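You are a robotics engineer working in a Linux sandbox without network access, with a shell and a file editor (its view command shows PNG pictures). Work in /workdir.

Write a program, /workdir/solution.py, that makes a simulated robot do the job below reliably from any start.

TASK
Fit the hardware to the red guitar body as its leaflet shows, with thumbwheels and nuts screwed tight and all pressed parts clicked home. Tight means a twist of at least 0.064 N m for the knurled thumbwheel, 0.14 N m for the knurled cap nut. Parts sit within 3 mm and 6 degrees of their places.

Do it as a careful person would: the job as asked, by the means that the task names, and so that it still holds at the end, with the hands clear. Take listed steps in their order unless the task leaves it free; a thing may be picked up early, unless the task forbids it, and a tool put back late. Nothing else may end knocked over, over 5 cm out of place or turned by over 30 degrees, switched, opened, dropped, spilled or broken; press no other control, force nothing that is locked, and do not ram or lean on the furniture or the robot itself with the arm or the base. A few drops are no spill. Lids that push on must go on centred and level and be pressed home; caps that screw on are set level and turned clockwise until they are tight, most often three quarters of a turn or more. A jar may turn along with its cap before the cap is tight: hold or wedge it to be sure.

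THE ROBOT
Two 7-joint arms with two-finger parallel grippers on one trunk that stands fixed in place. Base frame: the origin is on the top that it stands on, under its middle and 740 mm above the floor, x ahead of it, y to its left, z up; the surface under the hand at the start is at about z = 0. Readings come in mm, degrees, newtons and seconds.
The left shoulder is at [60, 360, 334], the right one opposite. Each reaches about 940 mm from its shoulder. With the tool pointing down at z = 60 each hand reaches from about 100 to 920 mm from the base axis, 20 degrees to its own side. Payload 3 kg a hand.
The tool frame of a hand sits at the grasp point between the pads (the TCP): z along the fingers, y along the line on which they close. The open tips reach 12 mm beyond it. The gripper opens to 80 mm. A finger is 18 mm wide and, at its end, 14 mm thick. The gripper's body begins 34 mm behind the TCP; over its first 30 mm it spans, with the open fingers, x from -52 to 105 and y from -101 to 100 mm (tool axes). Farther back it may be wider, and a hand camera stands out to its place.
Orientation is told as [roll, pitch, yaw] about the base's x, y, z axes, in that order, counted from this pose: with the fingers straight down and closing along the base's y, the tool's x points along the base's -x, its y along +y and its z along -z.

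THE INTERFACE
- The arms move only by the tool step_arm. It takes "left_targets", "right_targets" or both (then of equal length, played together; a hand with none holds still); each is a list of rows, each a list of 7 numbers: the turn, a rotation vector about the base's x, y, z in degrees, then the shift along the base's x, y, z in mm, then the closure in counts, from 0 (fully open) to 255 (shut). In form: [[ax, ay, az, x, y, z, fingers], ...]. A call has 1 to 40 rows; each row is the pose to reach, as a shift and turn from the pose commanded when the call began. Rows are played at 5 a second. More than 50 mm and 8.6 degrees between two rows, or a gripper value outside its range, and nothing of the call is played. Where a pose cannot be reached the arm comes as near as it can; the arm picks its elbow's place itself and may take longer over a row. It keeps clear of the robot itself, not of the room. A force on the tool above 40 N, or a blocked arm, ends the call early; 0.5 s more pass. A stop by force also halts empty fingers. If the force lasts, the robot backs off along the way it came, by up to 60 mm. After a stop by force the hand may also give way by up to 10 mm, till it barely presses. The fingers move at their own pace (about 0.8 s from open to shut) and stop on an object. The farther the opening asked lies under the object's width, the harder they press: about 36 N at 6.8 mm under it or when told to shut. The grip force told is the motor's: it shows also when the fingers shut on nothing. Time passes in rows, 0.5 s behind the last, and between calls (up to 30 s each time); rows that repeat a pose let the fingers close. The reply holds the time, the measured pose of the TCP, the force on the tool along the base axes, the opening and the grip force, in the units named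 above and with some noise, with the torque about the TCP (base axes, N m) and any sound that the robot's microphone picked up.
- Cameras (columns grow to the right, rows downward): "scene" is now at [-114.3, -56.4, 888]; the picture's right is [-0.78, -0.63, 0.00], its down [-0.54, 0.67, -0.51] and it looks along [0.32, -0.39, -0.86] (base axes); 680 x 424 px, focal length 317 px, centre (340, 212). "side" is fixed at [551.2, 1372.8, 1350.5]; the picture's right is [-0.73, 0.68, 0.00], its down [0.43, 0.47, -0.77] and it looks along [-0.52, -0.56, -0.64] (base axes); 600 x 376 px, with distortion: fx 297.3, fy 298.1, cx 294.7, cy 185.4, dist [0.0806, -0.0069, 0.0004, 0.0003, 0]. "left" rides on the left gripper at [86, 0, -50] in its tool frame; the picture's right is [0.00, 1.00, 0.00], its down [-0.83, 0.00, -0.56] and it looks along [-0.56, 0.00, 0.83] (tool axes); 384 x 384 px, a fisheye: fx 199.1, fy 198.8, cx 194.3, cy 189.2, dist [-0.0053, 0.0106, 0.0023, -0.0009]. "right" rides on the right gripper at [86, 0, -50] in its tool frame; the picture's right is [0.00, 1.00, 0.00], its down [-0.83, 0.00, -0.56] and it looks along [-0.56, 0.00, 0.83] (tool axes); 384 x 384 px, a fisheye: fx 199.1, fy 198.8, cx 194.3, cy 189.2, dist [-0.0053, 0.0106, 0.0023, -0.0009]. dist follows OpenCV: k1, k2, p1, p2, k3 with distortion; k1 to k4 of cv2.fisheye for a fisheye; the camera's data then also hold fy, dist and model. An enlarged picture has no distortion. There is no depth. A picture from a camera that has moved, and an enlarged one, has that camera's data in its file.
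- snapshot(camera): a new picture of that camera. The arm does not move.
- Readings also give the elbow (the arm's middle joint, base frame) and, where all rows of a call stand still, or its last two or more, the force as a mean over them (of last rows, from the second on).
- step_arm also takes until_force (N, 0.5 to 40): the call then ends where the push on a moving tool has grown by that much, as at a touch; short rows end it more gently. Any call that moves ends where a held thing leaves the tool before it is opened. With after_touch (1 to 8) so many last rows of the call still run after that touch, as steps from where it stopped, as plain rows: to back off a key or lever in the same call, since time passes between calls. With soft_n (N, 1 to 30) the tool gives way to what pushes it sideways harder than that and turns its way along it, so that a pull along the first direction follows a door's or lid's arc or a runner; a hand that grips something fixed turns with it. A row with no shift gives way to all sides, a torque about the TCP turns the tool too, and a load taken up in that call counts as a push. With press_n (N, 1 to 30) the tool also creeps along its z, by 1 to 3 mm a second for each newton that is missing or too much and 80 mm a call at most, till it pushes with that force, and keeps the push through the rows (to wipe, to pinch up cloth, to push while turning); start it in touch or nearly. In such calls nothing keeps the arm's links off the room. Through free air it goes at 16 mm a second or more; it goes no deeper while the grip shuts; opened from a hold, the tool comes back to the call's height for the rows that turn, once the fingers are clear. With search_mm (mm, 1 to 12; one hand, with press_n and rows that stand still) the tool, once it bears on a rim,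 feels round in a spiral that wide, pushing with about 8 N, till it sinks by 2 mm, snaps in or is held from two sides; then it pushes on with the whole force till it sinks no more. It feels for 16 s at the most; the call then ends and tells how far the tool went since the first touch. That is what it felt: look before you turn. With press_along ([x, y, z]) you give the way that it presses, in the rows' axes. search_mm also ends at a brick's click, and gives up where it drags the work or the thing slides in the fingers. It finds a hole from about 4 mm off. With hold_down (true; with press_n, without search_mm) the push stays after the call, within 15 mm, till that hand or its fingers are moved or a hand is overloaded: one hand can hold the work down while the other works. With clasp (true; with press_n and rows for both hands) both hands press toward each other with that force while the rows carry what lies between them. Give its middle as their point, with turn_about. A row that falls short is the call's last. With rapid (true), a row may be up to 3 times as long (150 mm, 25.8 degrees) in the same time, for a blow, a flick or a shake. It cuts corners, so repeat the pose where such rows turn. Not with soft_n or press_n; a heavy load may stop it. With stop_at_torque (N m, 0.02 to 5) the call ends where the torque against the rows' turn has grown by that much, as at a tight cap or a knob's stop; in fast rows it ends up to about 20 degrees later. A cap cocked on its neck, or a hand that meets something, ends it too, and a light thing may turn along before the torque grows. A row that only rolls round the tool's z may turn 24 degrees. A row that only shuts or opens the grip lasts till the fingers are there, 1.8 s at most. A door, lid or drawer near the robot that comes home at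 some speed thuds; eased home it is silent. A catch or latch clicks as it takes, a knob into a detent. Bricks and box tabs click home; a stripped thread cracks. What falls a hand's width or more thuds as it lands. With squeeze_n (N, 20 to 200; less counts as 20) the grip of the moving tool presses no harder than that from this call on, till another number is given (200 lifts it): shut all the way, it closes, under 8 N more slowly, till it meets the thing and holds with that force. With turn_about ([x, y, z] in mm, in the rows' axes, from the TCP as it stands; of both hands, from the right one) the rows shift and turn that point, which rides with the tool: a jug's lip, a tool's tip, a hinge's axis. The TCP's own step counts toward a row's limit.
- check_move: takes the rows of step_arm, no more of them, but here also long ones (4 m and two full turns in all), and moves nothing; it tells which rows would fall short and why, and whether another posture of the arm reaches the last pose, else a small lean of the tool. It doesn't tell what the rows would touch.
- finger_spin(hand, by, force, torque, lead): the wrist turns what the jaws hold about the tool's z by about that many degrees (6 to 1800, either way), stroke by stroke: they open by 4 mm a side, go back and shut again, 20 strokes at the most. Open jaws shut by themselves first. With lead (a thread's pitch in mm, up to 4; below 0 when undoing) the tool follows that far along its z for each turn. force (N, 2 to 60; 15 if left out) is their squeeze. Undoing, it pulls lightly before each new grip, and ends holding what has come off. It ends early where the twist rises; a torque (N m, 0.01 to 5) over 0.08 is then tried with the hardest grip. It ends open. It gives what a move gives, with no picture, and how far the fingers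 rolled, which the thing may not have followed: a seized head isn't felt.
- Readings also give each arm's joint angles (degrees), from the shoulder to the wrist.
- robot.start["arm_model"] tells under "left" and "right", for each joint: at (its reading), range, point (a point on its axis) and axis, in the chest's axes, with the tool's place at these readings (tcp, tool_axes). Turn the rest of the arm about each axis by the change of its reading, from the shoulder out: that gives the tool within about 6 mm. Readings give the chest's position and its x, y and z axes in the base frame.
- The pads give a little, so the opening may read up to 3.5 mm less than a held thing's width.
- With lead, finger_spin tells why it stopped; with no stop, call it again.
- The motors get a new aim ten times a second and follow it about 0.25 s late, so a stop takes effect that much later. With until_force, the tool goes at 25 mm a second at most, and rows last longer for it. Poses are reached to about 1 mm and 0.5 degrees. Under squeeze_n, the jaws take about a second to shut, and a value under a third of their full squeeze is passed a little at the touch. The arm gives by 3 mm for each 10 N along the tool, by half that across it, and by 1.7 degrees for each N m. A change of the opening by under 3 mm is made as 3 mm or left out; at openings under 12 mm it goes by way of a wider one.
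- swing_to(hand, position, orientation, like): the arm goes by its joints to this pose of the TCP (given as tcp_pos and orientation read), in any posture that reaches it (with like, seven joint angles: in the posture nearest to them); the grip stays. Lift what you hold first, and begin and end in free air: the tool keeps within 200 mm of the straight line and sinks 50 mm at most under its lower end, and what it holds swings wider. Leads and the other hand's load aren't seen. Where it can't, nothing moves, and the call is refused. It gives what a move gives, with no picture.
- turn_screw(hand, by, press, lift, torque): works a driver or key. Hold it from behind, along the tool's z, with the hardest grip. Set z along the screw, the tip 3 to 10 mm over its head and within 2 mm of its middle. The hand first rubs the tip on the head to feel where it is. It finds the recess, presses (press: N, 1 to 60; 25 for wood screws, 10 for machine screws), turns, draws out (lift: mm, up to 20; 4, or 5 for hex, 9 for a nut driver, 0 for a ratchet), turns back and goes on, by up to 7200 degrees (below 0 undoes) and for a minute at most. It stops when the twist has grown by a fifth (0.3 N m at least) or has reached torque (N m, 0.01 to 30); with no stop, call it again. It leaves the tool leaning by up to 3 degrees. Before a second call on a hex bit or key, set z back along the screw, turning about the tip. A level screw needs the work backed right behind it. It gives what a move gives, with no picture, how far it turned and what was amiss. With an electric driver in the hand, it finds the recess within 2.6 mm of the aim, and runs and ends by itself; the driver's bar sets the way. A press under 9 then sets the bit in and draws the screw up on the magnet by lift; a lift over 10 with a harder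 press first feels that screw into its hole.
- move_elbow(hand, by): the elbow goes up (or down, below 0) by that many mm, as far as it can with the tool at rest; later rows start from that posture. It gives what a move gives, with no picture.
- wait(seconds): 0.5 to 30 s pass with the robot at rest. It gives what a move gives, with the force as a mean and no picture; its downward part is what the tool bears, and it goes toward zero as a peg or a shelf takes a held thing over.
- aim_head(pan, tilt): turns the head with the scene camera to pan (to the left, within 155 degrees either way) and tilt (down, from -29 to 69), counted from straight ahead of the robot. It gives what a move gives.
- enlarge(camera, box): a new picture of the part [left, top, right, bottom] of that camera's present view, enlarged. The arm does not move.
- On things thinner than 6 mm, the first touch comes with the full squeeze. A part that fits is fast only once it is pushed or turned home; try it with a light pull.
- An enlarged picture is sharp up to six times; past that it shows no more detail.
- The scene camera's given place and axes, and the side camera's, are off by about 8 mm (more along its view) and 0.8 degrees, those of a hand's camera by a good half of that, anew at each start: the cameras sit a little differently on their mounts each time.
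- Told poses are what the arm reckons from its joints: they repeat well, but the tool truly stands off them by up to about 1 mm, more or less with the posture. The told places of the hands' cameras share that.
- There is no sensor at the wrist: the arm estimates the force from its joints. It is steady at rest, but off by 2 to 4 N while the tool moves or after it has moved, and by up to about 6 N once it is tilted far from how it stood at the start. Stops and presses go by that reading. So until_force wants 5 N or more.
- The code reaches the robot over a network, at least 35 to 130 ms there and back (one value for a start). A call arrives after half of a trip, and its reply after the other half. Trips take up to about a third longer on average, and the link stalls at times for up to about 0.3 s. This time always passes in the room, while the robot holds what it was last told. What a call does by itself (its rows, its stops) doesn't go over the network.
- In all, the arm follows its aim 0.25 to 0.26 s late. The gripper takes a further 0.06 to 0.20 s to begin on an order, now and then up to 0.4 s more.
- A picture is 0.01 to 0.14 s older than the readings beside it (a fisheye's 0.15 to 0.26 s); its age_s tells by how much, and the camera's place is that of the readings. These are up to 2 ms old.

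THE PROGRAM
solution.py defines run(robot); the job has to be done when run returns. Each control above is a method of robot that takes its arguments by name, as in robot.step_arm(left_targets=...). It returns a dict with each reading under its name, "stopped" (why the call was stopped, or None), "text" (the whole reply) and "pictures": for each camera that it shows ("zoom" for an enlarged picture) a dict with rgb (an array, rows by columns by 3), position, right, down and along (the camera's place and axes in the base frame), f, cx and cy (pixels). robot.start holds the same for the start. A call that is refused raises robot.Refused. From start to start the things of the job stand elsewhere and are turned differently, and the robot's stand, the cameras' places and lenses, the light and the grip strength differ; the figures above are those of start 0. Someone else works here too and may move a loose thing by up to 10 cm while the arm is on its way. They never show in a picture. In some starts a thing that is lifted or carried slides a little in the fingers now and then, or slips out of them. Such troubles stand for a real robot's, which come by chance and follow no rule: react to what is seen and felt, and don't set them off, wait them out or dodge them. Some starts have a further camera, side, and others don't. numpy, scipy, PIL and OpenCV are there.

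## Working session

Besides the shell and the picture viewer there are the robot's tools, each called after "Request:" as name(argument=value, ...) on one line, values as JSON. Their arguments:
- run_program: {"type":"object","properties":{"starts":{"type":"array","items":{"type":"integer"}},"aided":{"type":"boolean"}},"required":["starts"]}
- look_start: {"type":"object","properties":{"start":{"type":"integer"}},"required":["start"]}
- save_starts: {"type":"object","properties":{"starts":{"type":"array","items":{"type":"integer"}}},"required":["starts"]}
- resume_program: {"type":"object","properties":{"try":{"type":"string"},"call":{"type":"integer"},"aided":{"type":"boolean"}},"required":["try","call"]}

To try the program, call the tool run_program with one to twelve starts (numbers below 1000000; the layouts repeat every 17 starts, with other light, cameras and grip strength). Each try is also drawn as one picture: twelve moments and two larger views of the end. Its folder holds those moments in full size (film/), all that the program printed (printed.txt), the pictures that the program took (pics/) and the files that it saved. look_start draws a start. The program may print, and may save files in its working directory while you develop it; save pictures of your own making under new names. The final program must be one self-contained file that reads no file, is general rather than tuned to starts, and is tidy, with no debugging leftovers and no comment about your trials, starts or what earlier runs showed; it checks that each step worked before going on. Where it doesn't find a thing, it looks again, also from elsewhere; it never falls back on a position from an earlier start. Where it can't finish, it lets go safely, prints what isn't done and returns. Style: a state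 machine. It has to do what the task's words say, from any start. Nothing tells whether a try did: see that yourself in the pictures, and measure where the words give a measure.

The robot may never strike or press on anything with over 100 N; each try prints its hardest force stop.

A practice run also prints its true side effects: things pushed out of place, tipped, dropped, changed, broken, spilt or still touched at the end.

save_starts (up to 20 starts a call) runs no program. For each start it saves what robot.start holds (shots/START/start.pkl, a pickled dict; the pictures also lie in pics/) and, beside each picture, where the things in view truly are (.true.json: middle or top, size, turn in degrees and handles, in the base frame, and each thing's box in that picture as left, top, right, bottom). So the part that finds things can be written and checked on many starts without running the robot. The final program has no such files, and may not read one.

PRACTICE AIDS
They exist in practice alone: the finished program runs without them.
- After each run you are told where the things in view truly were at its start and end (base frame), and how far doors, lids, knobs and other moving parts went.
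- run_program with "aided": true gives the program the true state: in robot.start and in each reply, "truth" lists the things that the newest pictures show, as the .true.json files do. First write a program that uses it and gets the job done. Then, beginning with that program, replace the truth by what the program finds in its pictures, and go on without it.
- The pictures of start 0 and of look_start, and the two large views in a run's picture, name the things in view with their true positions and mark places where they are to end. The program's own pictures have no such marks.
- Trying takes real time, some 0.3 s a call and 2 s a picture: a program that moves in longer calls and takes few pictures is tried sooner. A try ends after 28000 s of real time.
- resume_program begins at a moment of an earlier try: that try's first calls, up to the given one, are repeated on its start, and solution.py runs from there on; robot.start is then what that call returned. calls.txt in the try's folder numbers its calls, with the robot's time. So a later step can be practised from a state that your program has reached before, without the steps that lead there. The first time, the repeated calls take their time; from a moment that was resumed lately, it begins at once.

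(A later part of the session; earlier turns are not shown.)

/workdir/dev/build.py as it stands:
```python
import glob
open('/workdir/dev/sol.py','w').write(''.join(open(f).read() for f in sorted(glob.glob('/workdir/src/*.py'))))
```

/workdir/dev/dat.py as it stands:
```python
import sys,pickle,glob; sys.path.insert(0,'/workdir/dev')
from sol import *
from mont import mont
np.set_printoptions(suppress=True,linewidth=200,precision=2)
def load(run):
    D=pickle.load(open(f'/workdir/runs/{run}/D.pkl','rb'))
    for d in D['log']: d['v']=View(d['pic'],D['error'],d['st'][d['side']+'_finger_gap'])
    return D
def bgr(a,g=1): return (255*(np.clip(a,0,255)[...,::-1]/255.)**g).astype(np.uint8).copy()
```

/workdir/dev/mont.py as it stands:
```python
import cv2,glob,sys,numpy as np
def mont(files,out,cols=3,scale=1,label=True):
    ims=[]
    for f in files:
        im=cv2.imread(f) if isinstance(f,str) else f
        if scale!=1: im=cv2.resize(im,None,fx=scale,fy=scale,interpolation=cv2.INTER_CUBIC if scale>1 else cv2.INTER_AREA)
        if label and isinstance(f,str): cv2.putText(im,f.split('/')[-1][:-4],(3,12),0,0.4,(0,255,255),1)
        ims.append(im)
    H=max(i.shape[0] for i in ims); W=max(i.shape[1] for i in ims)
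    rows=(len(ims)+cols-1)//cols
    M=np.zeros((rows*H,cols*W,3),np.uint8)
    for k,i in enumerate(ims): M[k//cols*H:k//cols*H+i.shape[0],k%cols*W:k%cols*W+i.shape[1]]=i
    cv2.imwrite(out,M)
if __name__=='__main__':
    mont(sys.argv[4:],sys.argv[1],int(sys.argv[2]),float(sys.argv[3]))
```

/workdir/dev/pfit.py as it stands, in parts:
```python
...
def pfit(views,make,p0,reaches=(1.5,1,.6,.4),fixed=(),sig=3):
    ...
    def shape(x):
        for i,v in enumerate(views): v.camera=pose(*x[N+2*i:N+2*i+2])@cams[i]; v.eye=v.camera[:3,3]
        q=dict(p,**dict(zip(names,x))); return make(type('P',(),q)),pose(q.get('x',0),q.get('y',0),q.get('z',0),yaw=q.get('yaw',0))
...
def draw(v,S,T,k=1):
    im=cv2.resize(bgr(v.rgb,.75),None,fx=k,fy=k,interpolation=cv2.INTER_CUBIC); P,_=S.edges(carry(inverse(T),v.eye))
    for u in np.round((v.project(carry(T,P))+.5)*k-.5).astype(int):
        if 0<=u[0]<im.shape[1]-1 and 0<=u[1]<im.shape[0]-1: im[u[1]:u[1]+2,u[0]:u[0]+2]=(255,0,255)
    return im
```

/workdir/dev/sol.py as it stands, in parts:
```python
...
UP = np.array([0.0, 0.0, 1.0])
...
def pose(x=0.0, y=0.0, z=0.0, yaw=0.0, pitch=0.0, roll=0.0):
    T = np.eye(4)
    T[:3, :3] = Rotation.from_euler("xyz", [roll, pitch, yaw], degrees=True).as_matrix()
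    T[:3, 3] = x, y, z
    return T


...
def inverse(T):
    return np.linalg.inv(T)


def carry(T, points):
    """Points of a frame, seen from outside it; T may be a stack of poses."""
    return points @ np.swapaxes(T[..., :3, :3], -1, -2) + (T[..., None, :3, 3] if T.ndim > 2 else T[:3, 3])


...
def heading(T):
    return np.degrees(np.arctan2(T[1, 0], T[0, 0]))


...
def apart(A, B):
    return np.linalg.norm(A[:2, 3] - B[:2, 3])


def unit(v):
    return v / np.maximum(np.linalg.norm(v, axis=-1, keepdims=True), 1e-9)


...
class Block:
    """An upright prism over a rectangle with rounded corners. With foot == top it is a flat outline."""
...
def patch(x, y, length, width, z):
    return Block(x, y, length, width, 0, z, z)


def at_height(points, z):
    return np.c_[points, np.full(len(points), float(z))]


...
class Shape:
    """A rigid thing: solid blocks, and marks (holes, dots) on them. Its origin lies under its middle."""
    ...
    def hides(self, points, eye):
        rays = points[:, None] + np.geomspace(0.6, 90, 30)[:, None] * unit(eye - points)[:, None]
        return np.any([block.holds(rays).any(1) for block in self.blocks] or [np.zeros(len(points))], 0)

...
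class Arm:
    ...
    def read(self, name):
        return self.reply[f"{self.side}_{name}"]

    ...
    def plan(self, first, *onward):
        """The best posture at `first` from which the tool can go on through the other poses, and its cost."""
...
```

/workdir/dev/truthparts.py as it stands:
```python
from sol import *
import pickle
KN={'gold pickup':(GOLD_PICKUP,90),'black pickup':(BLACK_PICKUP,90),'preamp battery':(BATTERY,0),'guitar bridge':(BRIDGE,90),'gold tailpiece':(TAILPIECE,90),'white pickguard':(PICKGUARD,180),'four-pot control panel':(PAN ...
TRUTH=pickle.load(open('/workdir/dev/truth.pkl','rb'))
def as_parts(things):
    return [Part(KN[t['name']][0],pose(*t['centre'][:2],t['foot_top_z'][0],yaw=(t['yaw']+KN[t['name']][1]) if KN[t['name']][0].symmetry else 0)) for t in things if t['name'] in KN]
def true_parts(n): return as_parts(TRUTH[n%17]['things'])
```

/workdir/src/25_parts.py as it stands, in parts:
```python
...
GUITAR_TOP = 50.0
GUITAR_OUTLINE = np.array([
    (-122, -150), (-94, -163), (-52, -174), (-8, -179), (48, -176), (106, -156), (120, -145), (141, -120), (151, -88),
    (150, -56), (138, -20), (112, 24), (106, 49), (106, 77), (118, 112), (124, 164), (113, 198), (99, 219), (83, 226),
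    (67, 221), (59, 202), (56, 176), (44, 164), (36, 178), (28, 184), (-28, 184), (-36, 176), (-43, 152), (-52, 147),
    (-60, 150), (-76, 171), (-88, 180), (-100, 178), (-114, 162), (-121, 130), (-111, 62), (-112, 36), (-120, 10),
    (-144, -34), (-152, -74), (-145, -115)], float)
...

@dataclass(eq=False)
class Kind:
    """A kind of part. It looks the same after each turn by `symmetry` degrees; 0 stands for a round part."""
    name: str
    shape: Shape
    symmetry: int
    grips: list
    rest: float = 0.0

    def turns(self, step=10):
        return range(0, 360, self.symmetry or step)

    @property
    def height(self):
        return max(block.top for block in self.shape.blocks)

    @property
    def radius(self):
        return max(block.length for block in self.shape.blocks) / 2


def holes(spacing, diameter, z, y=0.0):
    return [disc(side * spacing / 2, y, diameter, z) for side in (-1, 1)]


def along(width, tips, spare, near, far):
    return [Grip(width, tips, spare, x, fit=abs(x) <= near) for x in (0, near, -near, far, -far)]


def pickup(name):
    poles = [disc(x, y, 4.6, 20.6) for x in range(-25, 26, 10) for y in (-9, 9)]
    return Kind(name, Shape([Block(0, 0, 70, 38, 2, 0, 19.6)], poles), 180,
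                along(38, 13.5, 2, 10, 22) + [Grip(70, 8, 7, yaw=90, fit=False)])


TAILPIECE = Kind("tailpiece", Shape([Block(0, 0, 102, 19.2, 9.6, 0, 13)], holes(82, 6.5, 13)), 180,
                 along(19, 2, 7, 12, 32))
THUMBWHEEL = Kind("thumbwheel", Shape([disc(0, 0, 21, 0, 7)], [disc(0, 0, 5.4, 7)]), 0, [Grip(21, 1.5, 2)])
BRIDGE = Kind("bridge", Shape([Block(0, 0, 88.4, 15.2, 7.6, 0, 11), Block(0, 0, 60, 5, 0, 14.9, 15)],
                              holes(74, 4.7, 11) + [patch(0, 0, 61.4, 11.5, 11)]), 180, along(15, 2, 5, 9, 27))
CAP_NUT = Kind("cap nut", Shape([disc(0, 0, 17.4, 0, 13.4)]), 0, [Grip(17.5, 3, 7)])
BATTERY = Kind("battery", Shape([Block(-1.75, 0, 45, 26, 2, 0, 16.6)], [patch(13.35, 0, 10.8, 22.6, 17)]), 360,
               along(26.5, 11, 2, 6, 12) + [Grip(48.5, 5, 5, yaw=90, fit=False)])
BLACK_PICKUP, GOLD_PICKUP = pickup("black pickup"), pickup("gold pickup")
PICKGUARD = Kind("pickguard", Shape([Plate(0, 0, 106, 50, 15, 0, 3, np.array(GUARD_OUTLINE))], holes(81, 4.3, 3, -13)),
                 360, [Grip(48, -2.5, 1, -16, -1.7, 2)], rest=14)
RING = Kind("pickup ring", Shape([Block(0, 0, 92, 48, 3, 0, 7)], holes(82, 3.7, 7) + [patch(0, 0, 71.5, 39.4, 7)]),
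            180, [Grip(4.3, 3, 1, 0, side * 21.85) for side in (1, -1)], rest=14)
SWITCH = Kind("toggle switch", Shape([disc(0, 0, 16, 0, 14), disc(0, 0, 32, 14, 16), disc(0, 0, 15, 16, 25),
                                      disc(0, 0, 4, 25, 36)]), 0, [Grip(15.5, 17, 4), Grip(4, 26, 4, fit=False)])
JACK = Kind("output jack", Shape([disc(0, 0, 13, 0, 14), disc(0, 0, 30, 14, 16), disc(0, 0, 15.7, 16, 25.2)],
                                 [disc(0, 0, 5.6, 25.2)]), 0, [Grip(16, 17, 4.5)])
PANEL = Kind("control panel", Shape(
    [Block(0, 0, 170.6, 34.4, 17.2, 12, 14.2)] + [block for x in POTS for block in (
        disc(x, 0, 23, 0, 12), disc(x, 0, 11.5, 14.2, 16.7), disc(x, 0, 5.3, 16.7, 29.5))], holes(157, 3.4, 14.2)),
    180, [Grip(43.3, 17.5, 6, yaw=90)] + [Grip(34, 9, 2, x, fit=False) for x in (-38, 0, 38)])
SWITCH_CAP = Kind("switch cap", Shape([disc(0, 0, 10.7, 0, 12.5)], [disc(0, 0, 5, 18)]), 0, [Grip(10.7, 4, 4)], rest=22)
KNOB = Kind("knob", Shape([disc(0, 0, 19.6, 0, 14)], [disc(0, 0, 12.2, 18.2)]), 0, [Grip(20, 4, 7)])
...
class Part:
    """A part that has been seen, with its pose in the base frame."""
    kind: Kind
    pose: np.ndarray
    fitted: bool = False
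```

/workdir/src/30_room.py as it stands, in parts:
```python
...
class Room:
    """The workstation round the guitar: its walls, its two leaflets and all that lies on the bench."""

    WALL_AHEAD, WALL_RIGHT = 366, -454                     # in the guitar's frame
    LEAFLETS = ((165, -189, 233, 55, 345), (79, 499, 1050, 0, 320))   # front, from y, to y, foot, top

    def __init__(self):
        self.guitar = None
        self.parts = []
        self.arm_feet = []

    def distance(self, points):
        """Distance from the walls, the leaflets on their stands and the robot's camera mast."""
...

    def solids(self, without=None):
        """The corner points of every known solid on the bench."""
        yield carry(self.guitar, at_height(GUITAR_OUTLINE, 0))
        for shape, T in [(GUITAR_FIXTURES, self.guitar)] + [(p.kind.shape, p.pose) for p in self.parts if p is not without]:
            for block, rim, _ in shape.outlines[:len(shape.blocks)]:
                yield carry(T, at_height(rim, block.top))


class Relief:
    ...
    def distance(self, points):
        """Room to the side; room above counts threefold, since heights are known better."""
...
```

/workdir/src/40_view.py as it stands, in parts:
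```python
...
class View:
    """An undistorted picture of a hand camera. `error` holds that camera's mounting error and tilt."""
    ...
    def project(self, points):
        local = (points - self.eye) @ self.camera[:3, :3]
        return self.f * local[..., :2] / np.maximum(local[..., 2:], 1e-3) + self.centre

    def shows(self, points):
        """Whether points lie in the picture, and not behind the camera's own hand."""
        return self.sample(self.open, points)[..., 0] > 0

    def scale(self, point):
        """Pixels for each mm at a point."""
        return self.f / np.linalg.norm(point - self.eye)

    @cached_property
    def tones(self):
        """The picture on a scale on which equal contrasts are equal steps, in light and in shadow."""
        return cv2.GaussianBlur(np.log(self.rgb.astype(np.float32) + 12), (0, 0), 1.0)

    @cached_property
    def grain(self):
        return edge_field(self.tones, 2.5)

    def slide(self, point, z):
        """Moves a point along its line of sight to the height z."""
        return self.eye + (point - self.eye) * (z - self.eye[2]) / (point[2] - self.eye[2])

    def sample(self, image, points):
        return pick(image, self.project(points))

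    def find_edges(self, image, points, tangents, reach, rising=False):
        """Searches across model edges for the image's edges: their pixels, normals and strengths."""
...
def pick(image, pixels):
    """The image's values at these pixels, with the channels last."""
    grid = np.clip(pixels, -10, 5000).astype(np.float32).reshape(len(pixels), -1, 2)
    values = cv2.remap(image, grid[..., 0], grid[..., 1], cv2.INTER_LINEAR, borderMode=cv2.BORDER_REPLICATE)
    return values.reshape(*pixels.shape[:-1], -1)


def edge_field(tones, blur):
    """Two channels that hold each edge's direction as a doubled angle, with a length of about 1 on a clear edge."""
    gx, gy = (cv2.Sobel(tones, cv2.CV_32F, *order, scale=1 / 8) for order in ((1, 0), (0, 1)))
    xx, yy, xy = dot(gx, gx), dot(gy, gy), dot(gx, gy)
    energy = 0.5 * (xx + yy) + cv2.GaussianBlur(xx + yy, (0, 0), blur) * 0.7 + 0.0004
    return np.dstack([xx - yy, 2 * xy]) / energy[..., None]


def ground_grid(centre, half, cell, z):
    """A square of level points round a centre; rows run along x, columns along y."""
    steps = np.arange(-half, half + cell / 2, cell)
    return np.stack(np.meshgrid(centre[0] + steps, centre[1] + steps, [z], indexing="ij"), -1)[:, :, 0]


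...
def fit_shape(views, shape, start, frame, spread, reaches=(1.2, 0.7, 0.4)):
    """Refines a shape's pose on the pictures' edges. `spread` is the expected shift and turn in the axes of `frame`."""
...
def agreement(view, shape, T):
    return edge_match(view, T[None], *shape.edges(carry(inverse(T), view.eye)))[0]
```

```bash
cd /workdir; python3 - <<'E'
import re
p='src/25_parts.py'; s=open(p).read()
s=s.replace('''@dataclass(eq=False)
class Kind:
    """A kind of part. It looks the same after each turn by `symmetry` degrees; 0 stands for a round part."""
    name: str
    shape: Shape
    symmetry: int
''','''# Colours as they differ from the mat's, on the scale of View.tones: lightness, red over green, green over blue.
STEEL, BLACK, GOLD, CREAM = (0.5, 0.21, -0.05), (-0.4, 0.16, -0.08), (0.1, 0.38, 0.56), (0.5, 0.23, 0.02)
WHITE, NAVY, ORANGE = (0.7, 0.2, -0.12), (-0.2, 0.02, -0.28), (-0.1, 0.63, 0.84)


@dataclass(eq=False)
class Kind:
    """A kind of part. It looks the same after each turn by `symmetry` degrees; 0 stands for a round part."""
    name: str
    colour: tuple
    shape: Shape
    symmetry: int
''')
s=s.replace('''    @property
    def radius(self):
        return max(block.length for block in self.shape.blocks) / 2
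''','''    @property
    def body(self):
        return max(self.shape.blocks, key=lambda block: block.length * block.width)

    @property
    def radius(self):
        return self.body.length / 2
''')
s=s.replace('def pickup(name):','def pickup(name, colour):').replace('return Kind(name, Shape','return Kind(name, colour, Shape').replace('pickup("black pickup"), pickup("gold pickup")','pickup("black pickup", BLACK), pickup("gold pickup", GOLD)')
for n,c in (('tailpiece','GOLD'),('thumbwheel','STEEL'),('bridge','STEEL'),('cap nut','GOLD'),('battery','NAVY'),('pickguard','WHITE'),('pickup ring','CREAM'),('toggle switch','CREAM'),('output jack','GOLD'),('control panel','STEEL'),('switch cap','ORANGE'),('knob','BLACK')):
    s=s.replace('Kind("%s", '%n,'Kind("%s", %s, '%(n,c))
s=s.replace('''    fitted: bool = False
''','''    score: float = 0.0
    fitted: bool = False
''')
open(p,'w').write(s)
E
cat > src/45_search.py <<'E'


# ---------------------------------------------------------------------------------- finding parts

CELL = 1.5       # of the plans in which parts are sought


def greenness(tones):
    """Above zero on the mat."""
    return np.minimum(tones[..., 1] - tones[..., 0] - 0.02, tones[..., 1] - tones[..., 2] - 0.04)


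def mosaic(views, grid, layer):
    """A plan of the bench. Each view adds what `layer` makes of its tones there; steep views count most."""
    total, weight = 0, np.full(grid.shape[:2], 0.01, np.float32)
    for view in views:
        smooth = cv2.GaussianBlur(view.tones, (0, 0), max(0.1, 0.5 * CELL * view.f / view.eye[2] - 0.6))
        pixels = view.project(grid)
        share = pick(cv2.erode(view.open, np.ones((3, 3))), pixels)[..., 0] * unit(view.eye - grid)[..., 2] ** 8
        total, weight = total + share[..., None] * layer(pick(smooth, pixels)), weight + share
    return (total / weight[..., None]).astype(np.float32)


@cache
def stencils(kind):
    """For each turn of a part, the directions of its main edges as a plan shows them."""
    points, tangents = kind.shape.edges(np.array([0, 0, 1e4]))
    level = np.abs(points[:, 2] - kind.body.top) < 4.5
    half, made = int(kind.radius * 1.2 / CELL) + 3, []
    for yaw in np.arange(0, kind.symmetry or 1, min(10, 170 / kind.radius)):
        cells = np.round(carry(pose(yaw=yaw), points[level]) / CELL).astype(int) + half
        x, y, _ = carry(pose(yaw=yaw), tangents[level]).T
        stencil = np.zeros((2 * half + 1, 2 * half + 1, 2), np.float32)
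        np.add.at(stencil, (cells[:, 0], cells[:, 1]), np.c_[x * x - y * y, -2 * x * y] / len(x))
        made.append((yaw, stencil))
    return made


def likely_poses(kind, grid, edges, free, count):
    """The poses at which a plan's edges suit a part best."""
    best, yaws = np.zeros(free.shape, np.float32), np.zeros(free.shape)
    padded = cv2.copyMakeBorder(edges, *[len(stencils(kind)[0][1]) // 2] * 4, cv2.BORDER_CONSTANT)
    for yaw, stencil in stencils(kind):
        match = cv2.matchTemplate(padded, stencil, cv2.TM_CCORR) * free
        yaws[match > best], best = yaw, np.maximum(match, best)
    peaks = np.argwhere((best > 0.12) & (best == cv2.dilate(best, np.ones((9, 9)))))
    peaks = sorted(map(tuple, peaks), key=lambda peak: -best[peak])[:count]
    return [pose(*grid[peak] - kind.body.top * UP, yaw=yaws[peak]) for peak in peaks]


def colour_miss(view, kind, T):
    """How far the colour at a pose is from the part's; 1 is as far as light and glare usually take it."""
    rim, normals = kind.body.outline()
    probes = at_height(rim - 2.2 * normals, kind.body.top)
    probes = carry(T, probes[~kind.shape.hides(probes, carry(inverse(T), view.eye))])
    around = ground_grid(T[:3, 3], kind.radius + 50, 4, 0).reshape(-1, 3)
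    own, mat = view.sample(view.tones, probes)[view.shows(probes)], view.sample(view.tones, around)
    mat = mat[view.shows(around) & (greenness(mat) > 0)]
    if len(own) < 5 or len(mat) < 10:
        return 2.0
    red, green, blue = np.median(own, 0) - np.median(mat, 0)
    return np.linalg.norm(np.subtract(((red + green + blue) / 3, red - green, green - blue), kind.colour) / (0.5, 0.1, 0.15))


def examine(views, kind, T):
    """Refines a part's pose on the views that show it best, and scores it."""
    rim = carry(T, at_height(kind.body.outline(6)[0], kind.body.top))
    worth = [view.shows(rim).mean() * unit(view.eye - T[:3, 3])[2] for view in views]
    views = [views[k] for k in np.argsort(worth)[:-4:-1] if worth[k] > 0.35]
    miss = min([colour_miss(view, kind, T) for view in views], default=np.inf)
    if miss > 4:
        return Part(kind, T)
    T = fit_shape(views, kind.shape, T, T, (2, 2, 1.5 * (len(views) > 1), 0, 0, 3 * bool(kind.symmetry)), (2.5, 1.5))
    edges = np.sort([agreement(view, kind.shape, T) for view in views])[-2:].mean()
    return Part(kind, T, edges - 0.15 * max(0, min(colour_miss(view, kind, T) for view in views) - 1) ** 2)


def find_parts(views, room, centre, half, wanted, floors=None):
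    """The parts in a square of the bench, the surest first; `wanted` tells how many of each kind there may be."""
    plans, found = {}, []
    for kind, count in wanted.items():
        for floor in floors or [kind.rest]:
            z = 4 * round((floor + kind.body.top) / 4)
            if z not in plans:
                grid = ground_grid(centre, half, CELL, z)
                plans[z] = grid, mosaic(views, grid, partial(edge_field, blur=1.5)), room.is_free(grid, floor)
            for T in likely_poses(kind, *plans[z], 3 * count + 6):
                T[2, 3] = floor
                found.append(examine(views, kind, T))
    return sorted(found, key=lambda part: -part.score)
E
python3 - <<'E'
p='/workdir/src/30_room.py'; s=open(p).read()
s=s.replace('''    def solids(self''','''    def is_free(self, grid, floor):
        """Which cells of a plan lie where a part can stand at that height: on the guitar's top, or off it."""
        outline = carry(self.guitar, at_height(GUITAR_OUTLINE, 0))[:, 1::-1] - grid[0, 0, 1::-1]
        cell = grid[1, 0, 0] - grid[0, 0, 0]
        guitar = cv2.fillPoly(np.zeros(grid.shape[:2], np.uint8), [np.round(outline / cell).astype(np.int32)], 1)
        free = (guitar == (floor >= GUITAR_TOP)) & (self.distance(grid) > 0) & (grid[..., 0] > self.BENCH_EDGE)
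        for x, y in self.arm_feet:
            free &= np.hypot(grid[..., 0] - x, grid[..., 1] - y) > 75
        return free

    def solids(self''')
s=s.replace('''    WALL_AHEAD, WALL''','''    BENCH_EDGE = -55
    WALL_AHEAD, WALL''')
open(p,'w').write(s)
p='/workdir/src/40_view.py'; s=open(p).read()
s=s.replace('''    steps = np.arange(-half, half + cell / 2, cell)
    return np.stack(np.meshgrid(centre[0] + steps, centre[1] + steps, [z], indexing="ij"), -1)[:, :, 0]''','''    axes = [middle + np.arange(-reach, reach + cell / 2, cell) for middle, reach in zip(centre, np.broadcast_to(half, 2))]
    return np.stack(np.meshgrid(*axes, [z], indexing="ij"), -1)[:, :, 0]''').replace('A square of level points','A rectangle of level points')
s=s.replace('''    def scale(self, point):''','''    def cover(self, outline):
        """Takes what lies behind an outline out of the picture."""
        cv2.fillPoly(self.open, [np.round(self.project(outline).clip(-1e4, 1e4)).astype(np.int32)], 0)

    def scale(self, point):''')
open(p,'w').write(s)
E
cat > dev/t13.py <<'E'
import sys,time; sys.path.insert(0,'/workdir/dev')
from dat import *
from truthparts import *
W={TAILPIECE:1,THUMBWHEEL:2,BRIDGE:1,CAP_NUT:2,BATTERY:1,BLACK_PICKUP:1,GOLD_PICKUP:1,PICKGUARD:1,RING:2,SWITCH:1,JACK:1,PANEL:1,SWITCH_CAP:1,KNOB:4}
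for n in map(int,sys.argv[1:]):
    run=glob.glob('runs/01[34]_start%d/D.pkl'%n)[0].split('/')[1]; D=load(run); G=D['G']; vs=[d['v'] for d in D['log'] if d['tag']=='survey']
    room=Room(); room.guitar=G; room.arm_feet=[(60,360),(60,-360)]; t0=time.time()
    for v in vs: v.cover(carry(G,at_height(GUITAR_OUTLINE,0)))
    F=find_parts(vs,room,(345,G[1,3]+100),(400,560),W); TP=true_parts(n); print(n,'%.0fs'%(time.time()-t0))
    for k,c in W.items():
        def mark(p):
            m=[q for q in TP if apart(q.pose,p.pose)<8]
            if any(q.kind is k for q in m):
                q=[q for q in m if q.kind is k][0]; dy=(heading(p.pose)-heading(q.pose)+k.symmetry/2)%k.symmetry-k.symmetry/2 if k.symmetry else 0
                return '%.2f*'%p.score+('!%.1f,%.0f'%(apart(q.pose,p.pose),dy) if apart(q.pose,p.pose)>2.5 or abs(dy)>4 else '')
            return '%.2f(%s)'%(p.score,m[0].kind.name.split()[-1][:5] if m else '%d,%d'%tuple(p.pose[:2,3]-G[:2,3]))
        L=[p for p in F if p.kind is k]; txt=' '.join(mark(p) for p in L[:c+2] if p.score>.2)
        if sum('*' in mark(p) for p in L[:c])<c or L[c-1].score-L[c].score<.25 or '!' in txt: print('   %-14s'%k.name,txt)
E
python3 dev/build.py; python3 dev/t13.py 0 1 2
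```

```text
0 23s
   thumbwheel     1.09* 1.01(210,-243) 0.53(2,-183) 0.45(knob)
   bridge         0.52(226,522) 0.47(-370,-433) 0.46(306,-434)
   cap nut        0.76(239,365) 0.75(41,218) 0.26(5,-183)
   gold pickup    0.67* 0.49(-246,452) 0.44(-227,446)
   pickup ring    0.96* 0.95* 0.71(50,333) 0.69(37,416)
   control panel  0.74* 0.49(-130,-387) 0.48(-54,-401)
   switch cap     
   knob           0.72(thumb) 0.71(210,-242) 0.68* 0.67* 0.66* 0.62*
1 24s
   thumbwheel     1.09(-125,-243) 0.39(-9,409) 0.39(knob) 0.36(0,-182)
   bridge         0.45(313,-434) 0.41(-196,-434) 0.40(-123,-434)
   cap nut        0.85(-7,411) 0.84* 0.60(-234,-48) 0.32(5,-184)
   black pickup   0.91* 0.90(picku) 0.60(-115,467)
   switch cap     
   knob           0.82* 0.77* 0.69* 0.68* 0.52(batte) 0.35(-157,-296)
2 23s
   thumbwheel     1.12(250,-290) 1.12(18,-270) 0.70(-116,-247) 0.48(-35,-236)
   bridge         0.38(163,-429) 0.32(116,-429) 0.30(185,-432)
   cap nut        0.89(23,514) 0.83(-102,328) 0.58(-34,-237) 0.57(-118,-247)
   black pickup   1.04* 0.80(picku) 0.73(-234,62)
   switch cap     
   knob           0.80* 0.74(19,-270) 0.73* 0.70* 0.67(250,-290) 0.59*
```

```bash
cd /workdir; ls runs/018_start*/o*bridge* runs/016*/o*cap_pre* runs/018*/o*nut_pre* | head -20; cat > /tmp/a.py <<'E'
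import sys; sys.path.insert(0,'/workdir/dev')
from dat import *
from truthparts import *
D=load('015_start3'); P=true_parts(3); ims=[]
for k in (BRIDGE,SWITCH_CAP,CAP_NUT,KNOB):
    for p in [p for p in P if p.kind is k][:1]:
        vs=[d['v'] for d in D['log'] if d['v'].shows(p.pose[None,:3,3])[0] and d['v'].scale(p.pose[:3,3])>2.5 and np.linalg.norm(d['v'].project(p.pose[:3,3])-192)<90]
        print(k.name,len(vs)); ims+=[bgr(v.rgb,.8) for v in vs[:3]]
mont(ims,'pics/a.png',4,.8)
E
python3 /tmp/a.py
```

```text
runs/016_start14/o013_switchcap_pre.png
runs/018_start15/o007_bridge_pre.png
runs/018_start15/o008_bridge_held.png
runs/018_start15/o009_bridge_held.png
runs/018_start15/o012_bridge_on.png
runs/018_start3/o013_capnut_pre.png
runs/018_start7/o007_capnut_pre.png
bridge 4
switch cap 4
cap nut 0
knob 1
```

View /workdir/pics/a.png

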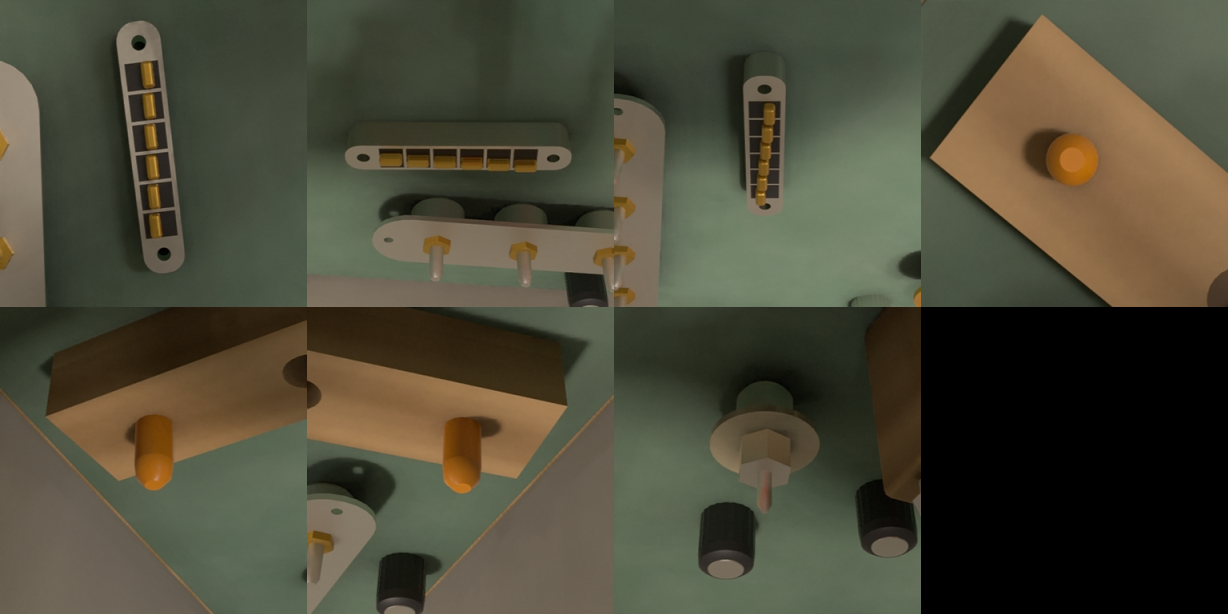

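```bash
cd /workdir; python3 - <<'E'
p='src/25_parts.py'; s=open(p).read()
s=s.replace('''BRIDGE = Kind("bridge", STEEL, Shape([Block(0, 0, 88.4, 15.2, 7.6, 0, 11), Block(0, 0, 60, 5, 0, 14.9, 15)],
                              holes(74, 4.7, 11) + [patch(0, 0, 61.4, 11.5, 11)]), 180, along(15, 2, 5, 9, 27))''','''BRIDGE = Kind("bridge", STEEL, Shape(
    [Block(0, 0, 88.4, 15.2, 7.6, 0, 11)] + [Block(10.4 * k, 0.8 * k, 8.4, 3.6, 0, 14.9, 15) for k in np.arange(-2.5, 3)],
    holes(74, 4.7, 11) + [patch(10.4 * k, 0, 9.4, 11.5, 11) for k in np.arange(-2.5, 3)]), 180, along(15, 2, 5, 9, 27))''')
open(p,'w').write(s)
E
python3 dev/build.py; cat > /tmp/a.py <<'E'
import sys; sys.path.insert(0,'/workdir/dev')
from pfit import *
from truthparts import *
D=load('015_start3'); P=true_parts(3); ims=[]
p=[p for p in P if p.kind is BRIDGE][0]
vs=[d['v'] for d in D['log'] if d['v'].shows(p.pose[None,:3,3])[0] and d['v'].scale(p.pose[:3,3])>2.5 and np.linalg.norm(d['v'].project(p.pose[:3,3])-192)<90]
mk=lambda p:Shape([Block(0,0,88.4,15.2,7.6,0,11)]+[Block(p.P*k,p.S*k+p.o,p.L,p.W,0,p.H-.1,p.H) for k in np.arange(-2.5,3)],holes(74,4.7,11)+[patch(p.P*k,0,p.a,p.b,11) for k in np.arange(-2.5,3)])
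T=p.pose
for S0 in (.8,-.8):
    S,T=pfit(vs,mk,dict(x=p.pose[0,3],y=p.pose[1,3],yaw=heading(p.pose),P=10.4,S=S0,o=0,L=8.4,W=3.6,H=15,a=9.4,b=11.5)); ims+=[draw(v,S,T) for v in vs[:3]]; print([agreement(v,S,T) for v in vs])
mont(ims,'pics/a.png',3,1)
E
python3 /tmp/a.py
```

```text
{'x': 265.5, 'y': -705.09, 'yaw': 7.12, 'P': 10.43, 'S': 1.16, 'o': 0.91, 'L': 10.16, 'W': 3.64, 'H': 15.26, 'a': 9.18, 'b': 11.52} res 0.17 off 0.5
[np.float64(0.932354325726601), np.float64(0.8187943119912787), np.float64(0.6754367186555108), np.float64(0.6924744067298931)]
{'x': 265.49, 'y': -705.08, 'yaw': 7.12, 'P': 10.43, 'S': -0.72, 'o': -0.02, 'L': 8.49, 'W': 4.0, 'H': 14.36, 'a': 9.17, 'b': 11.52} res 0.16 off 0.09
[np.float64(1.1101328120827927), np.float64(0.9320359714085535), np.float64(0.8770567357051355), np.float64(0.8827740621820658)]
```

```bash
cd /workdir; python3 - <<'E'
p='src/25_parts.py'; s=open(p).read()
s=s.replace('Block(10.4 * k, 0.8 * k, 8.4, 3.6, 0, 14.9, 15)','Block(10.4 * k, -0.7 * k, 8.5, 4, 0, 14.4, 14.5)').replace('patch(10.4 * k, 0, 9.4, 11.5, 11)','patch(10.4 * k, 0, 9.2, 11.5, 11)')
open(p,'w').write(s)
E
cat > src/45_search.py <<'E'


# ---------------------------------------------------------------------------------- finding parts

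CELL = 1.5       # of the plans in which parts are sought
TINT = np.float32([[1 / 3, 1, 0], [1 / 3, -1, 1], [1 / 3, 0, -1]])


def is_mat(tones):
    return (tones[..., 1] > tones[..., 0] + 0.025) & (tones[..., 1] > tones[..., 2] + 0.05)


def tints(view):
    """A picture's colours as they differ from those of the mat near by."""
    mat = (is_mat(view.tones) * view.open).astype(np.float32)[..., None]
    small = cv2.resize(np.dstack([view.tones * mat, mat]), None, fx=0.125, fy=0.125, interpolation=cv2.INTER_AREA)
    near = cv2.GaussianBlur(small, (0, 0), 3 * view.f / view.eye[2]) + 0.01 * small.mean((0, 1)) + 1e-9
    return (view.tones - cv2.resize(near[..., :3] / near[..., 3:], view.open.shape[::-1])) @ TINT


def colour_miss(tint, colour):
    """How far tints are from a colour; 1 is as far as light and glare usually take it."""
    return np.linalg.norm((tint - np.float32(colour)) / np.float32((0.45, 0.1, 0.15)), axis=-1)


def draw_plan(views, grid):
    """The bench from above, in two channels of edges and three of tints. Steep views count most."""
    total = np.zeros((*grid.shape[:2], 6), np.float32)
    for view in views:
        cells = 8 * np.argwhere(view.shows(grid[::8, ::8]))
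        if len(cells):
            window = tuple(slice(max(low - 8, 0), high + 9) for low, high in zip(cells.min(0), cells.max(0)))
            pixels, blur = view.project(grid[window]), max(0.1, 0.5 * CELL * view.f / view.eye[2] - 0.6)
            share = pick(cv2.erode(view.open, np.ones((3, 3))), pixels) * unit(view.eye - grid[window])[..., 2:] ** 8
            edges = edge_field(pick(cv2.GaussianBlur(view.tones, (0, 0), blur), pixels), 1.5)
            total[window] += share * np.dstack([edges, pick(view.tints, pixels), np.ones_like(share)])
    return total[..., :5] / (total[..., 5:] + 0.01)


def probes(kind):
    """Points on a part that have its colour."""
    rim, normals = kind.body.outline()
    return at_height(rim - min(2.2, kind.body.width / 12) * normals, kind.body.top)


@cache
def stencils(kind):
    """For each turn of a part, the directions of its main edges and the places of its colour in a plan."""
    points, tangents = kind.shape.edges(np.array([0, 0, 1e4]))
    level = np.abs(points[:, 2] - kind.body.top) < 3
    half, made = int(kind.radius * 1.2 / CELL) + 3, []
    for yaw in np.arange(0, kind.symmetry or 1, min(10, 170 / kind.radius)):
        edge, inner = (np.round(carry(pose(yaw=yaw), spots) / CELL).astype(int) + half
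                       for spots in (points[level], probes(kind)))
        x, y, _ = carry(pose(yaw=yaw), tangents[level]).T
        stencil = np.zeros((2 * half + 1, 2 * half + 1, 3), np.float32)
        np.add.at(stencil[..., :2], (edge[:, 0], edge[:, 1]), np.c_[x * x - y * y, -2 * x * y] / len(x))
        np.add.at(stencil[..., 2], (inner[:, 0], inner[:, 1]), 0.5 / len(inner))
        made.append((yaw, stencil))
    return made


def likely_poses(kind, grid, plan, free, count):
    """The poses at which a plan suits a part best."""
    layers = np.dstack([plan[..., :2], np.exp(-colour_miss(plan[..., 2:], kind.colour) ** 2 / 4)])
    layers = cv2.copyMakeBorder(layers, *[len(stencils(kind)[0][1]) // 2] * 4, cv2.BORDER_CONSTANT)
    best, yaws = np.zeros(free.shape, np.float32), np.zeros(free.shape)
    for yaw, stencil in stencils(kind):
        match = cv2.matchTemplate(layers, stencil, cv2.TM_CCORR) * free
        yaws[match > best], best = yaw, np.maximum(match, best)
    peaks = np.argwhere((best > 0.25) & (best == cv2.dilate(best, np.ones((9, 9)))))
    peaks = sorted(map(tuple, peaks), key=lambda peak: -best[peak])[:count]
    return [pose(*grid[peak] - kind.body.top * UP, yaw=yaws[peak]) for peak in peaks]


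def colour_penalty(views, kind, T):
    """What a part's score loses if it has the wrong colour, even in the view with the least glare."""
    misses = []
    for view in views:
        spots = carry(T, probes(kind)[~kind.shape.hides(probes(kind), carry(inverse(T), view.eye))])
        if view.shows(spots).sum() > 4:
            misses.append(colour_miss(np.median(view.sample(view.tints, spots)[view.shows(spots)], 0), kind.colour))
    return 0.2 * max(0, min(misses, default=9) - 0.9) ** 2


def examine(views, kind, T):
    """Refines a part's pose on the views that show it best, and scores it."""
    worth = [view.shows(carry(T, probes(kind))).mean() * unit(view.eye - T[:3, 3])[2] for view in views]
    views = [views[k] for k in np.argsort(worth)[:-4:-1] if worth[k] > 0.35]
    if colour_penalty(views, kind, T) > 1.5:
        return Part(kind, T)
    T = fit_shape(views, kind.shape, T, T, (2, 2, 1.5 * (len(views) > 1), 0, 0, 3 * bool(kind.symmetry)), (2.5, 1.5))
    edges = np.sort([agreement(view, kind.shape, T) for view in views])[-2:].mean()
    return Part(kind, T, edges - colour_penalty(views, kind, T))


def find_parts(views, room, centre, half, wanted, floors=None):
    """The parts in a square of the bench, the surest first; `wanted` tells how many of each kind there may be."""
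    plans, found = {}, []
    for kind, count in wanted.items():
        for floor in floors or [kind.rest]:
            z = 4 * round((floor + kind.body.top) / 4)
            if z not in plans:
                grid = ground_grid(centre, half, CELL, z)
                plans[z] = grid, draw_plan(views, grid), room.is_free(grid, floor)
            for T in likely_poses(kind, *plans[z], 2 * count + 4):
                T[2, 3] = floor
                found.append(examine(views, kind, T))
    return sorted(found, key=lambda part: -part.score)
E
python3 - <<'E'
p='/workdir/src/45_search.py'; s=open(p).read()
a=s.index('def tints(view):'); b=s.index('def colour_miss')
s=s[:a]+s[b:]
a=s.index('TINT = '); b=s.index('def colour_miss'); s=s[:a]+'\n\n'+s[b:]
open(p,'w').write(s)
p='/workdir/src/40_view.py'; s=open(p).read()
s=s.replace('''    def slide(self''','''    @cached_property
    def tints(self):
        """The picture's colours as they differ from those of the green mat near by."""
        tints = self.tones @ np.float32([[1 / 3, 1, 0], [1 / 3, -1, 1], [1 / 3, 0, -1]])
        mat = np.float32((tints[..., 1:2] < -0.025) & (tints[..., 2:] > 0.05)) * self.open[..., None]
        small = cv2.resize(np.dstack([tints * mat, mat]), None, fx=0.125, fy=0.125, interpolation=cv2.INTER_AREA)
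        near = cv2.GaussianBlur(small, (0, 0), 3 * self.f / self.eye[2]) + 0.01 * small.mean((0, 1)) + 1e-9
        return tints - cv2.resize(near[..., :3] / near[..., 3:], self.open.shape[::-1])

    def slide(self''')
open(p,'w').write(s)
E
python3 dev/build.py; (OMP_NUM_THREADS=1 python3 dev/t13.py 0 1 2 3 5 6 7 > /tmp/o1 2>&1 & OMP_NUM_THREADS=1 python3 dev/t13.py 8 9 10 11 12 13 14 15 > /tmp/o2 2>&1; wait); cat /tmp/o1 /tmp/o2
```

```text
0 26s
   thumbwheel     1.09* 1.01(210,-243) 0.41(-399,92) 0.39(-317,54)
   bridge         0.39* 0.26(182,501) 0.25(225,501)
   cap nut        0.76(239,365) 0.75(41,218) 0.59(-200,-145) 0.54(-256,-208)
   pickup ring    0.96* 0.95* 0.71(50,333) 0.67(29,330)
   knob           0.68* 0.67* 0.67* 0.66(210,-242) 0.66(thumb) 0.59*
1 28s
   thumbwheel     1.09(-125,-243) 0.54* 0.38(-317,52) 0.35(-409,204)
   bridge         0.45* 0.22(184,501) 0.21(-383,58)
   cap nut        0.85(-7,411) 0.84* 0.60(-234,-48) 0.53(-207,-129)
   output jack    0.49* 0.26(-229,-53) 0.24(-212,-124)
   knob           0.82* 0.77* 0.69* 0.65* 0.63(-126,-244) 0.46(312,344)
2 28s
   thumbwheel     1.12(250,-290) 1.12(18,-270) 0.36(-327,424) 0.34(-35,-396)
   bridge         0.48* 0.24(180,502) 0.23(190,501)
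   cap nut        0.89(23,515) 0.83(-102,328) 0.58(-34,-237) 0.57(-118,-247)
   switch cap     
   knob           0.81* 0.74* 0.71* 0.67(18,-270) 0.59* 0.53(250,-290)
3 29s
   cap nut        0.81* 0.64* 0.62(-215,-162) 0.52(-232,-245)
   pickup ring    1.05* 1.00* 0.75(-5,415) 0.72(-26,410)
   control panel  0.90* 0.68(-22,-363) 0.67(-98,-362)
   switch cap     
   knob           0.83* 0.82* 0.78* 0.74* 0.60(thumb) 0.54(thumb)
5 29s
   thumbwheel     1.08* 1.02(-169,-19) 0.43(-408,591) 0.40(-401,-101)
   bridge         0.45* 0.27(-389,582) 0.22(-383,580)
   cap nut        0.85(176,281) 0.78(140,36) 0.72(-235,-314) 0.66(-152,-296)
   gold pickup    0.97* 0.75(-230,398) 0.69(-222,379)
   pickup ring    1.04* 1.00* 0.77(-37,261) 0.74(-58,264)
   control panel  0.86* 0.64(-44,-365) 0.56(-119,-372)
   knob           0.83* 0.77* 0.75* 0.74* 0.61(thumb) 0.46(-168,-19)
6 27s
   thumbwheel     1.11* 1.04(190,-342) 0.41(-331,-141) 0.39(-399,-101)
   bridge         0.48* 0.33(-136,-215) 0.29(-148,-233)
   cap nut        0.86(122,36) 0.59(274,-378) 0.52(303,-298) 0.52(jack)
   knob           0.81* 0.72(191,-341) 0.68* 0.68* 0.67(thumb) 0.35(-284,153)
7 28s
   thumbwheel     1.11* 0.68(276,-250) 0.47(switc) 0.38(305,-368)
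   bridge         0.46* 0.35(-178,-14) 0.33(-186,-33)
   cap nut        0.85* 0.68*!3.9,0 0.62(-266,-182) 0.57(-242,-263)
   pickguard      1.22*!2.5,1 0.63(215,519) 0.54(150,373)
   pickup ring    1.05* 1.03*!2.5,0 0.68(48,342) 0.64(28,349)
   toggle switch  0.72*!2.7,0 0.30(3,-348) 0.27(-135,-355)
   control panel  0.82* 0.63(-104,-354) 0.60(-28,-350)
   knob           0.82* 0.77* 0.76* 0.73* 0.49(thumb) 0.38(-199,216)
8 26s
   thumbwheel     1.09(241,-314) 1.08(96,-263) 0.49(3,-181) 0.43(-409,591)
   cap nut        0.79(251,347) 0.73(201,338) 0.60(-221,92) 0.58(-150,46)
   knob           0.91* 0.86* 0.72* 0.42(-265,375) 0.39(-222,409) 0.29(-324,279)
9 27s
   thumbwheel     1.15* 0.67(277,-232) 0.31(2,-180) 0.26(260,506)
   bridge         0.43* 0.32(-111,-233) 0.23(177,501)
   cap nut        0.80(127,214) 0.76(-90,197) 0.62(jack) 0.57(-53,-292)
10 27s
   thumbwheel     1.11* 1.09(113,-407) 0.44(-408,592) 0.43(-330,577)
   bridge         0.54* 0.40(-186,-107) 0.35(-195,-89)
   cap nut        0.79(-111,274) 0.63(-203,79) 0.57(-137,26) 0.54(197,457)
   battery        0.77* 0.64(40,185) 0.31(43,200)
   gold pickup    0.93* 0.69(-278,487) 0.66(-258,486)
   control panel  0.84* 0.64(-104,-361) 0.54(-180,-362)
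   knob           0.80* 0.69* 0.65* 0.64* 0.58(thumb) 0.57(113,-407)
11 28s
   thumbwheel     1.08(-173,-156) 0.68(297,-259) 0.44(-408,-196) 0.39(-317,-179)
   bridge         0.55* 0.43(-181,3) 0.41(-202,3)
   cap nut        0.89(207,442) 0.84(121,296) 0.61(-249,-120) 0.55(-310,-60)
   knob           0.77* 0.75* 0.65* 0.64(-173,-156) 0.36*!5.5,0 0.31(-251,348)
12 28s
   thumbwheel     1.12(267,-266) 1.09(-93,-307) 0.45(-409,-196) 0.37(-121,-391)
   bridge         0.49* 0.26(-8,-383) 0.22(177,501)
   cap nut        0.77(124,232) 0.74(18,209) 0.59(143,-316) 0.52(227,-299)
   gold pickup    0.95* 0.75(-193,204) 0.70(-212,209)
   pickup ring    1.04* 1.01* 0.76(-30,345) 0.73(-50,351)
   toggle switch  0.77* 0.70(jack) 0.34(26,-391)
   knob           0.69* 0.67* 0.66(-93,-306) 0.65* 0.51*!6.0,0 0.48(266,-266)
13 27s
   thumbwheel     1.18* 1.06(-169,43) 0.48(3,-180) 0.39(-318,54)
   cap nut        0.84(-6,444) 0.68(52,207) 0.60(-224,-275) 0.60(-141,-291)
   knob           0.87* 0.77* 0.77* 0.55(thumb) 0.38(batte) 0.36(-167,347)
14 27s
   thumbwheel     1.03* 0.56(300,-227) 0.49(2,-181) 0.45(-221,-345)
   bridge         0.54* 0.40(-217,-57) 0.39(-227,-76)
   cap nut        0.84* 0.75(-69,233) 0.62(-246,-142) 0.56(-280,-217)
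   knob           0.84* 0.83* 0.81* 0.77* 0.54(thumb) 0.38(batte)
15 28s
   bridge         0.55* 0.31(-370,-438) 0.27(-90,-354)
   cap nut        0.88(208,330) 0.81* 0.71(-278,-182) 0.48(-361,-195)
   control panel  0.91* 0.68(-98,-363) 0.67(-22,-363)
   knob           0.82* 0.79* 0.72* 0.70(thumb) 0.62*!5.2,0 0.48(thumb)
```

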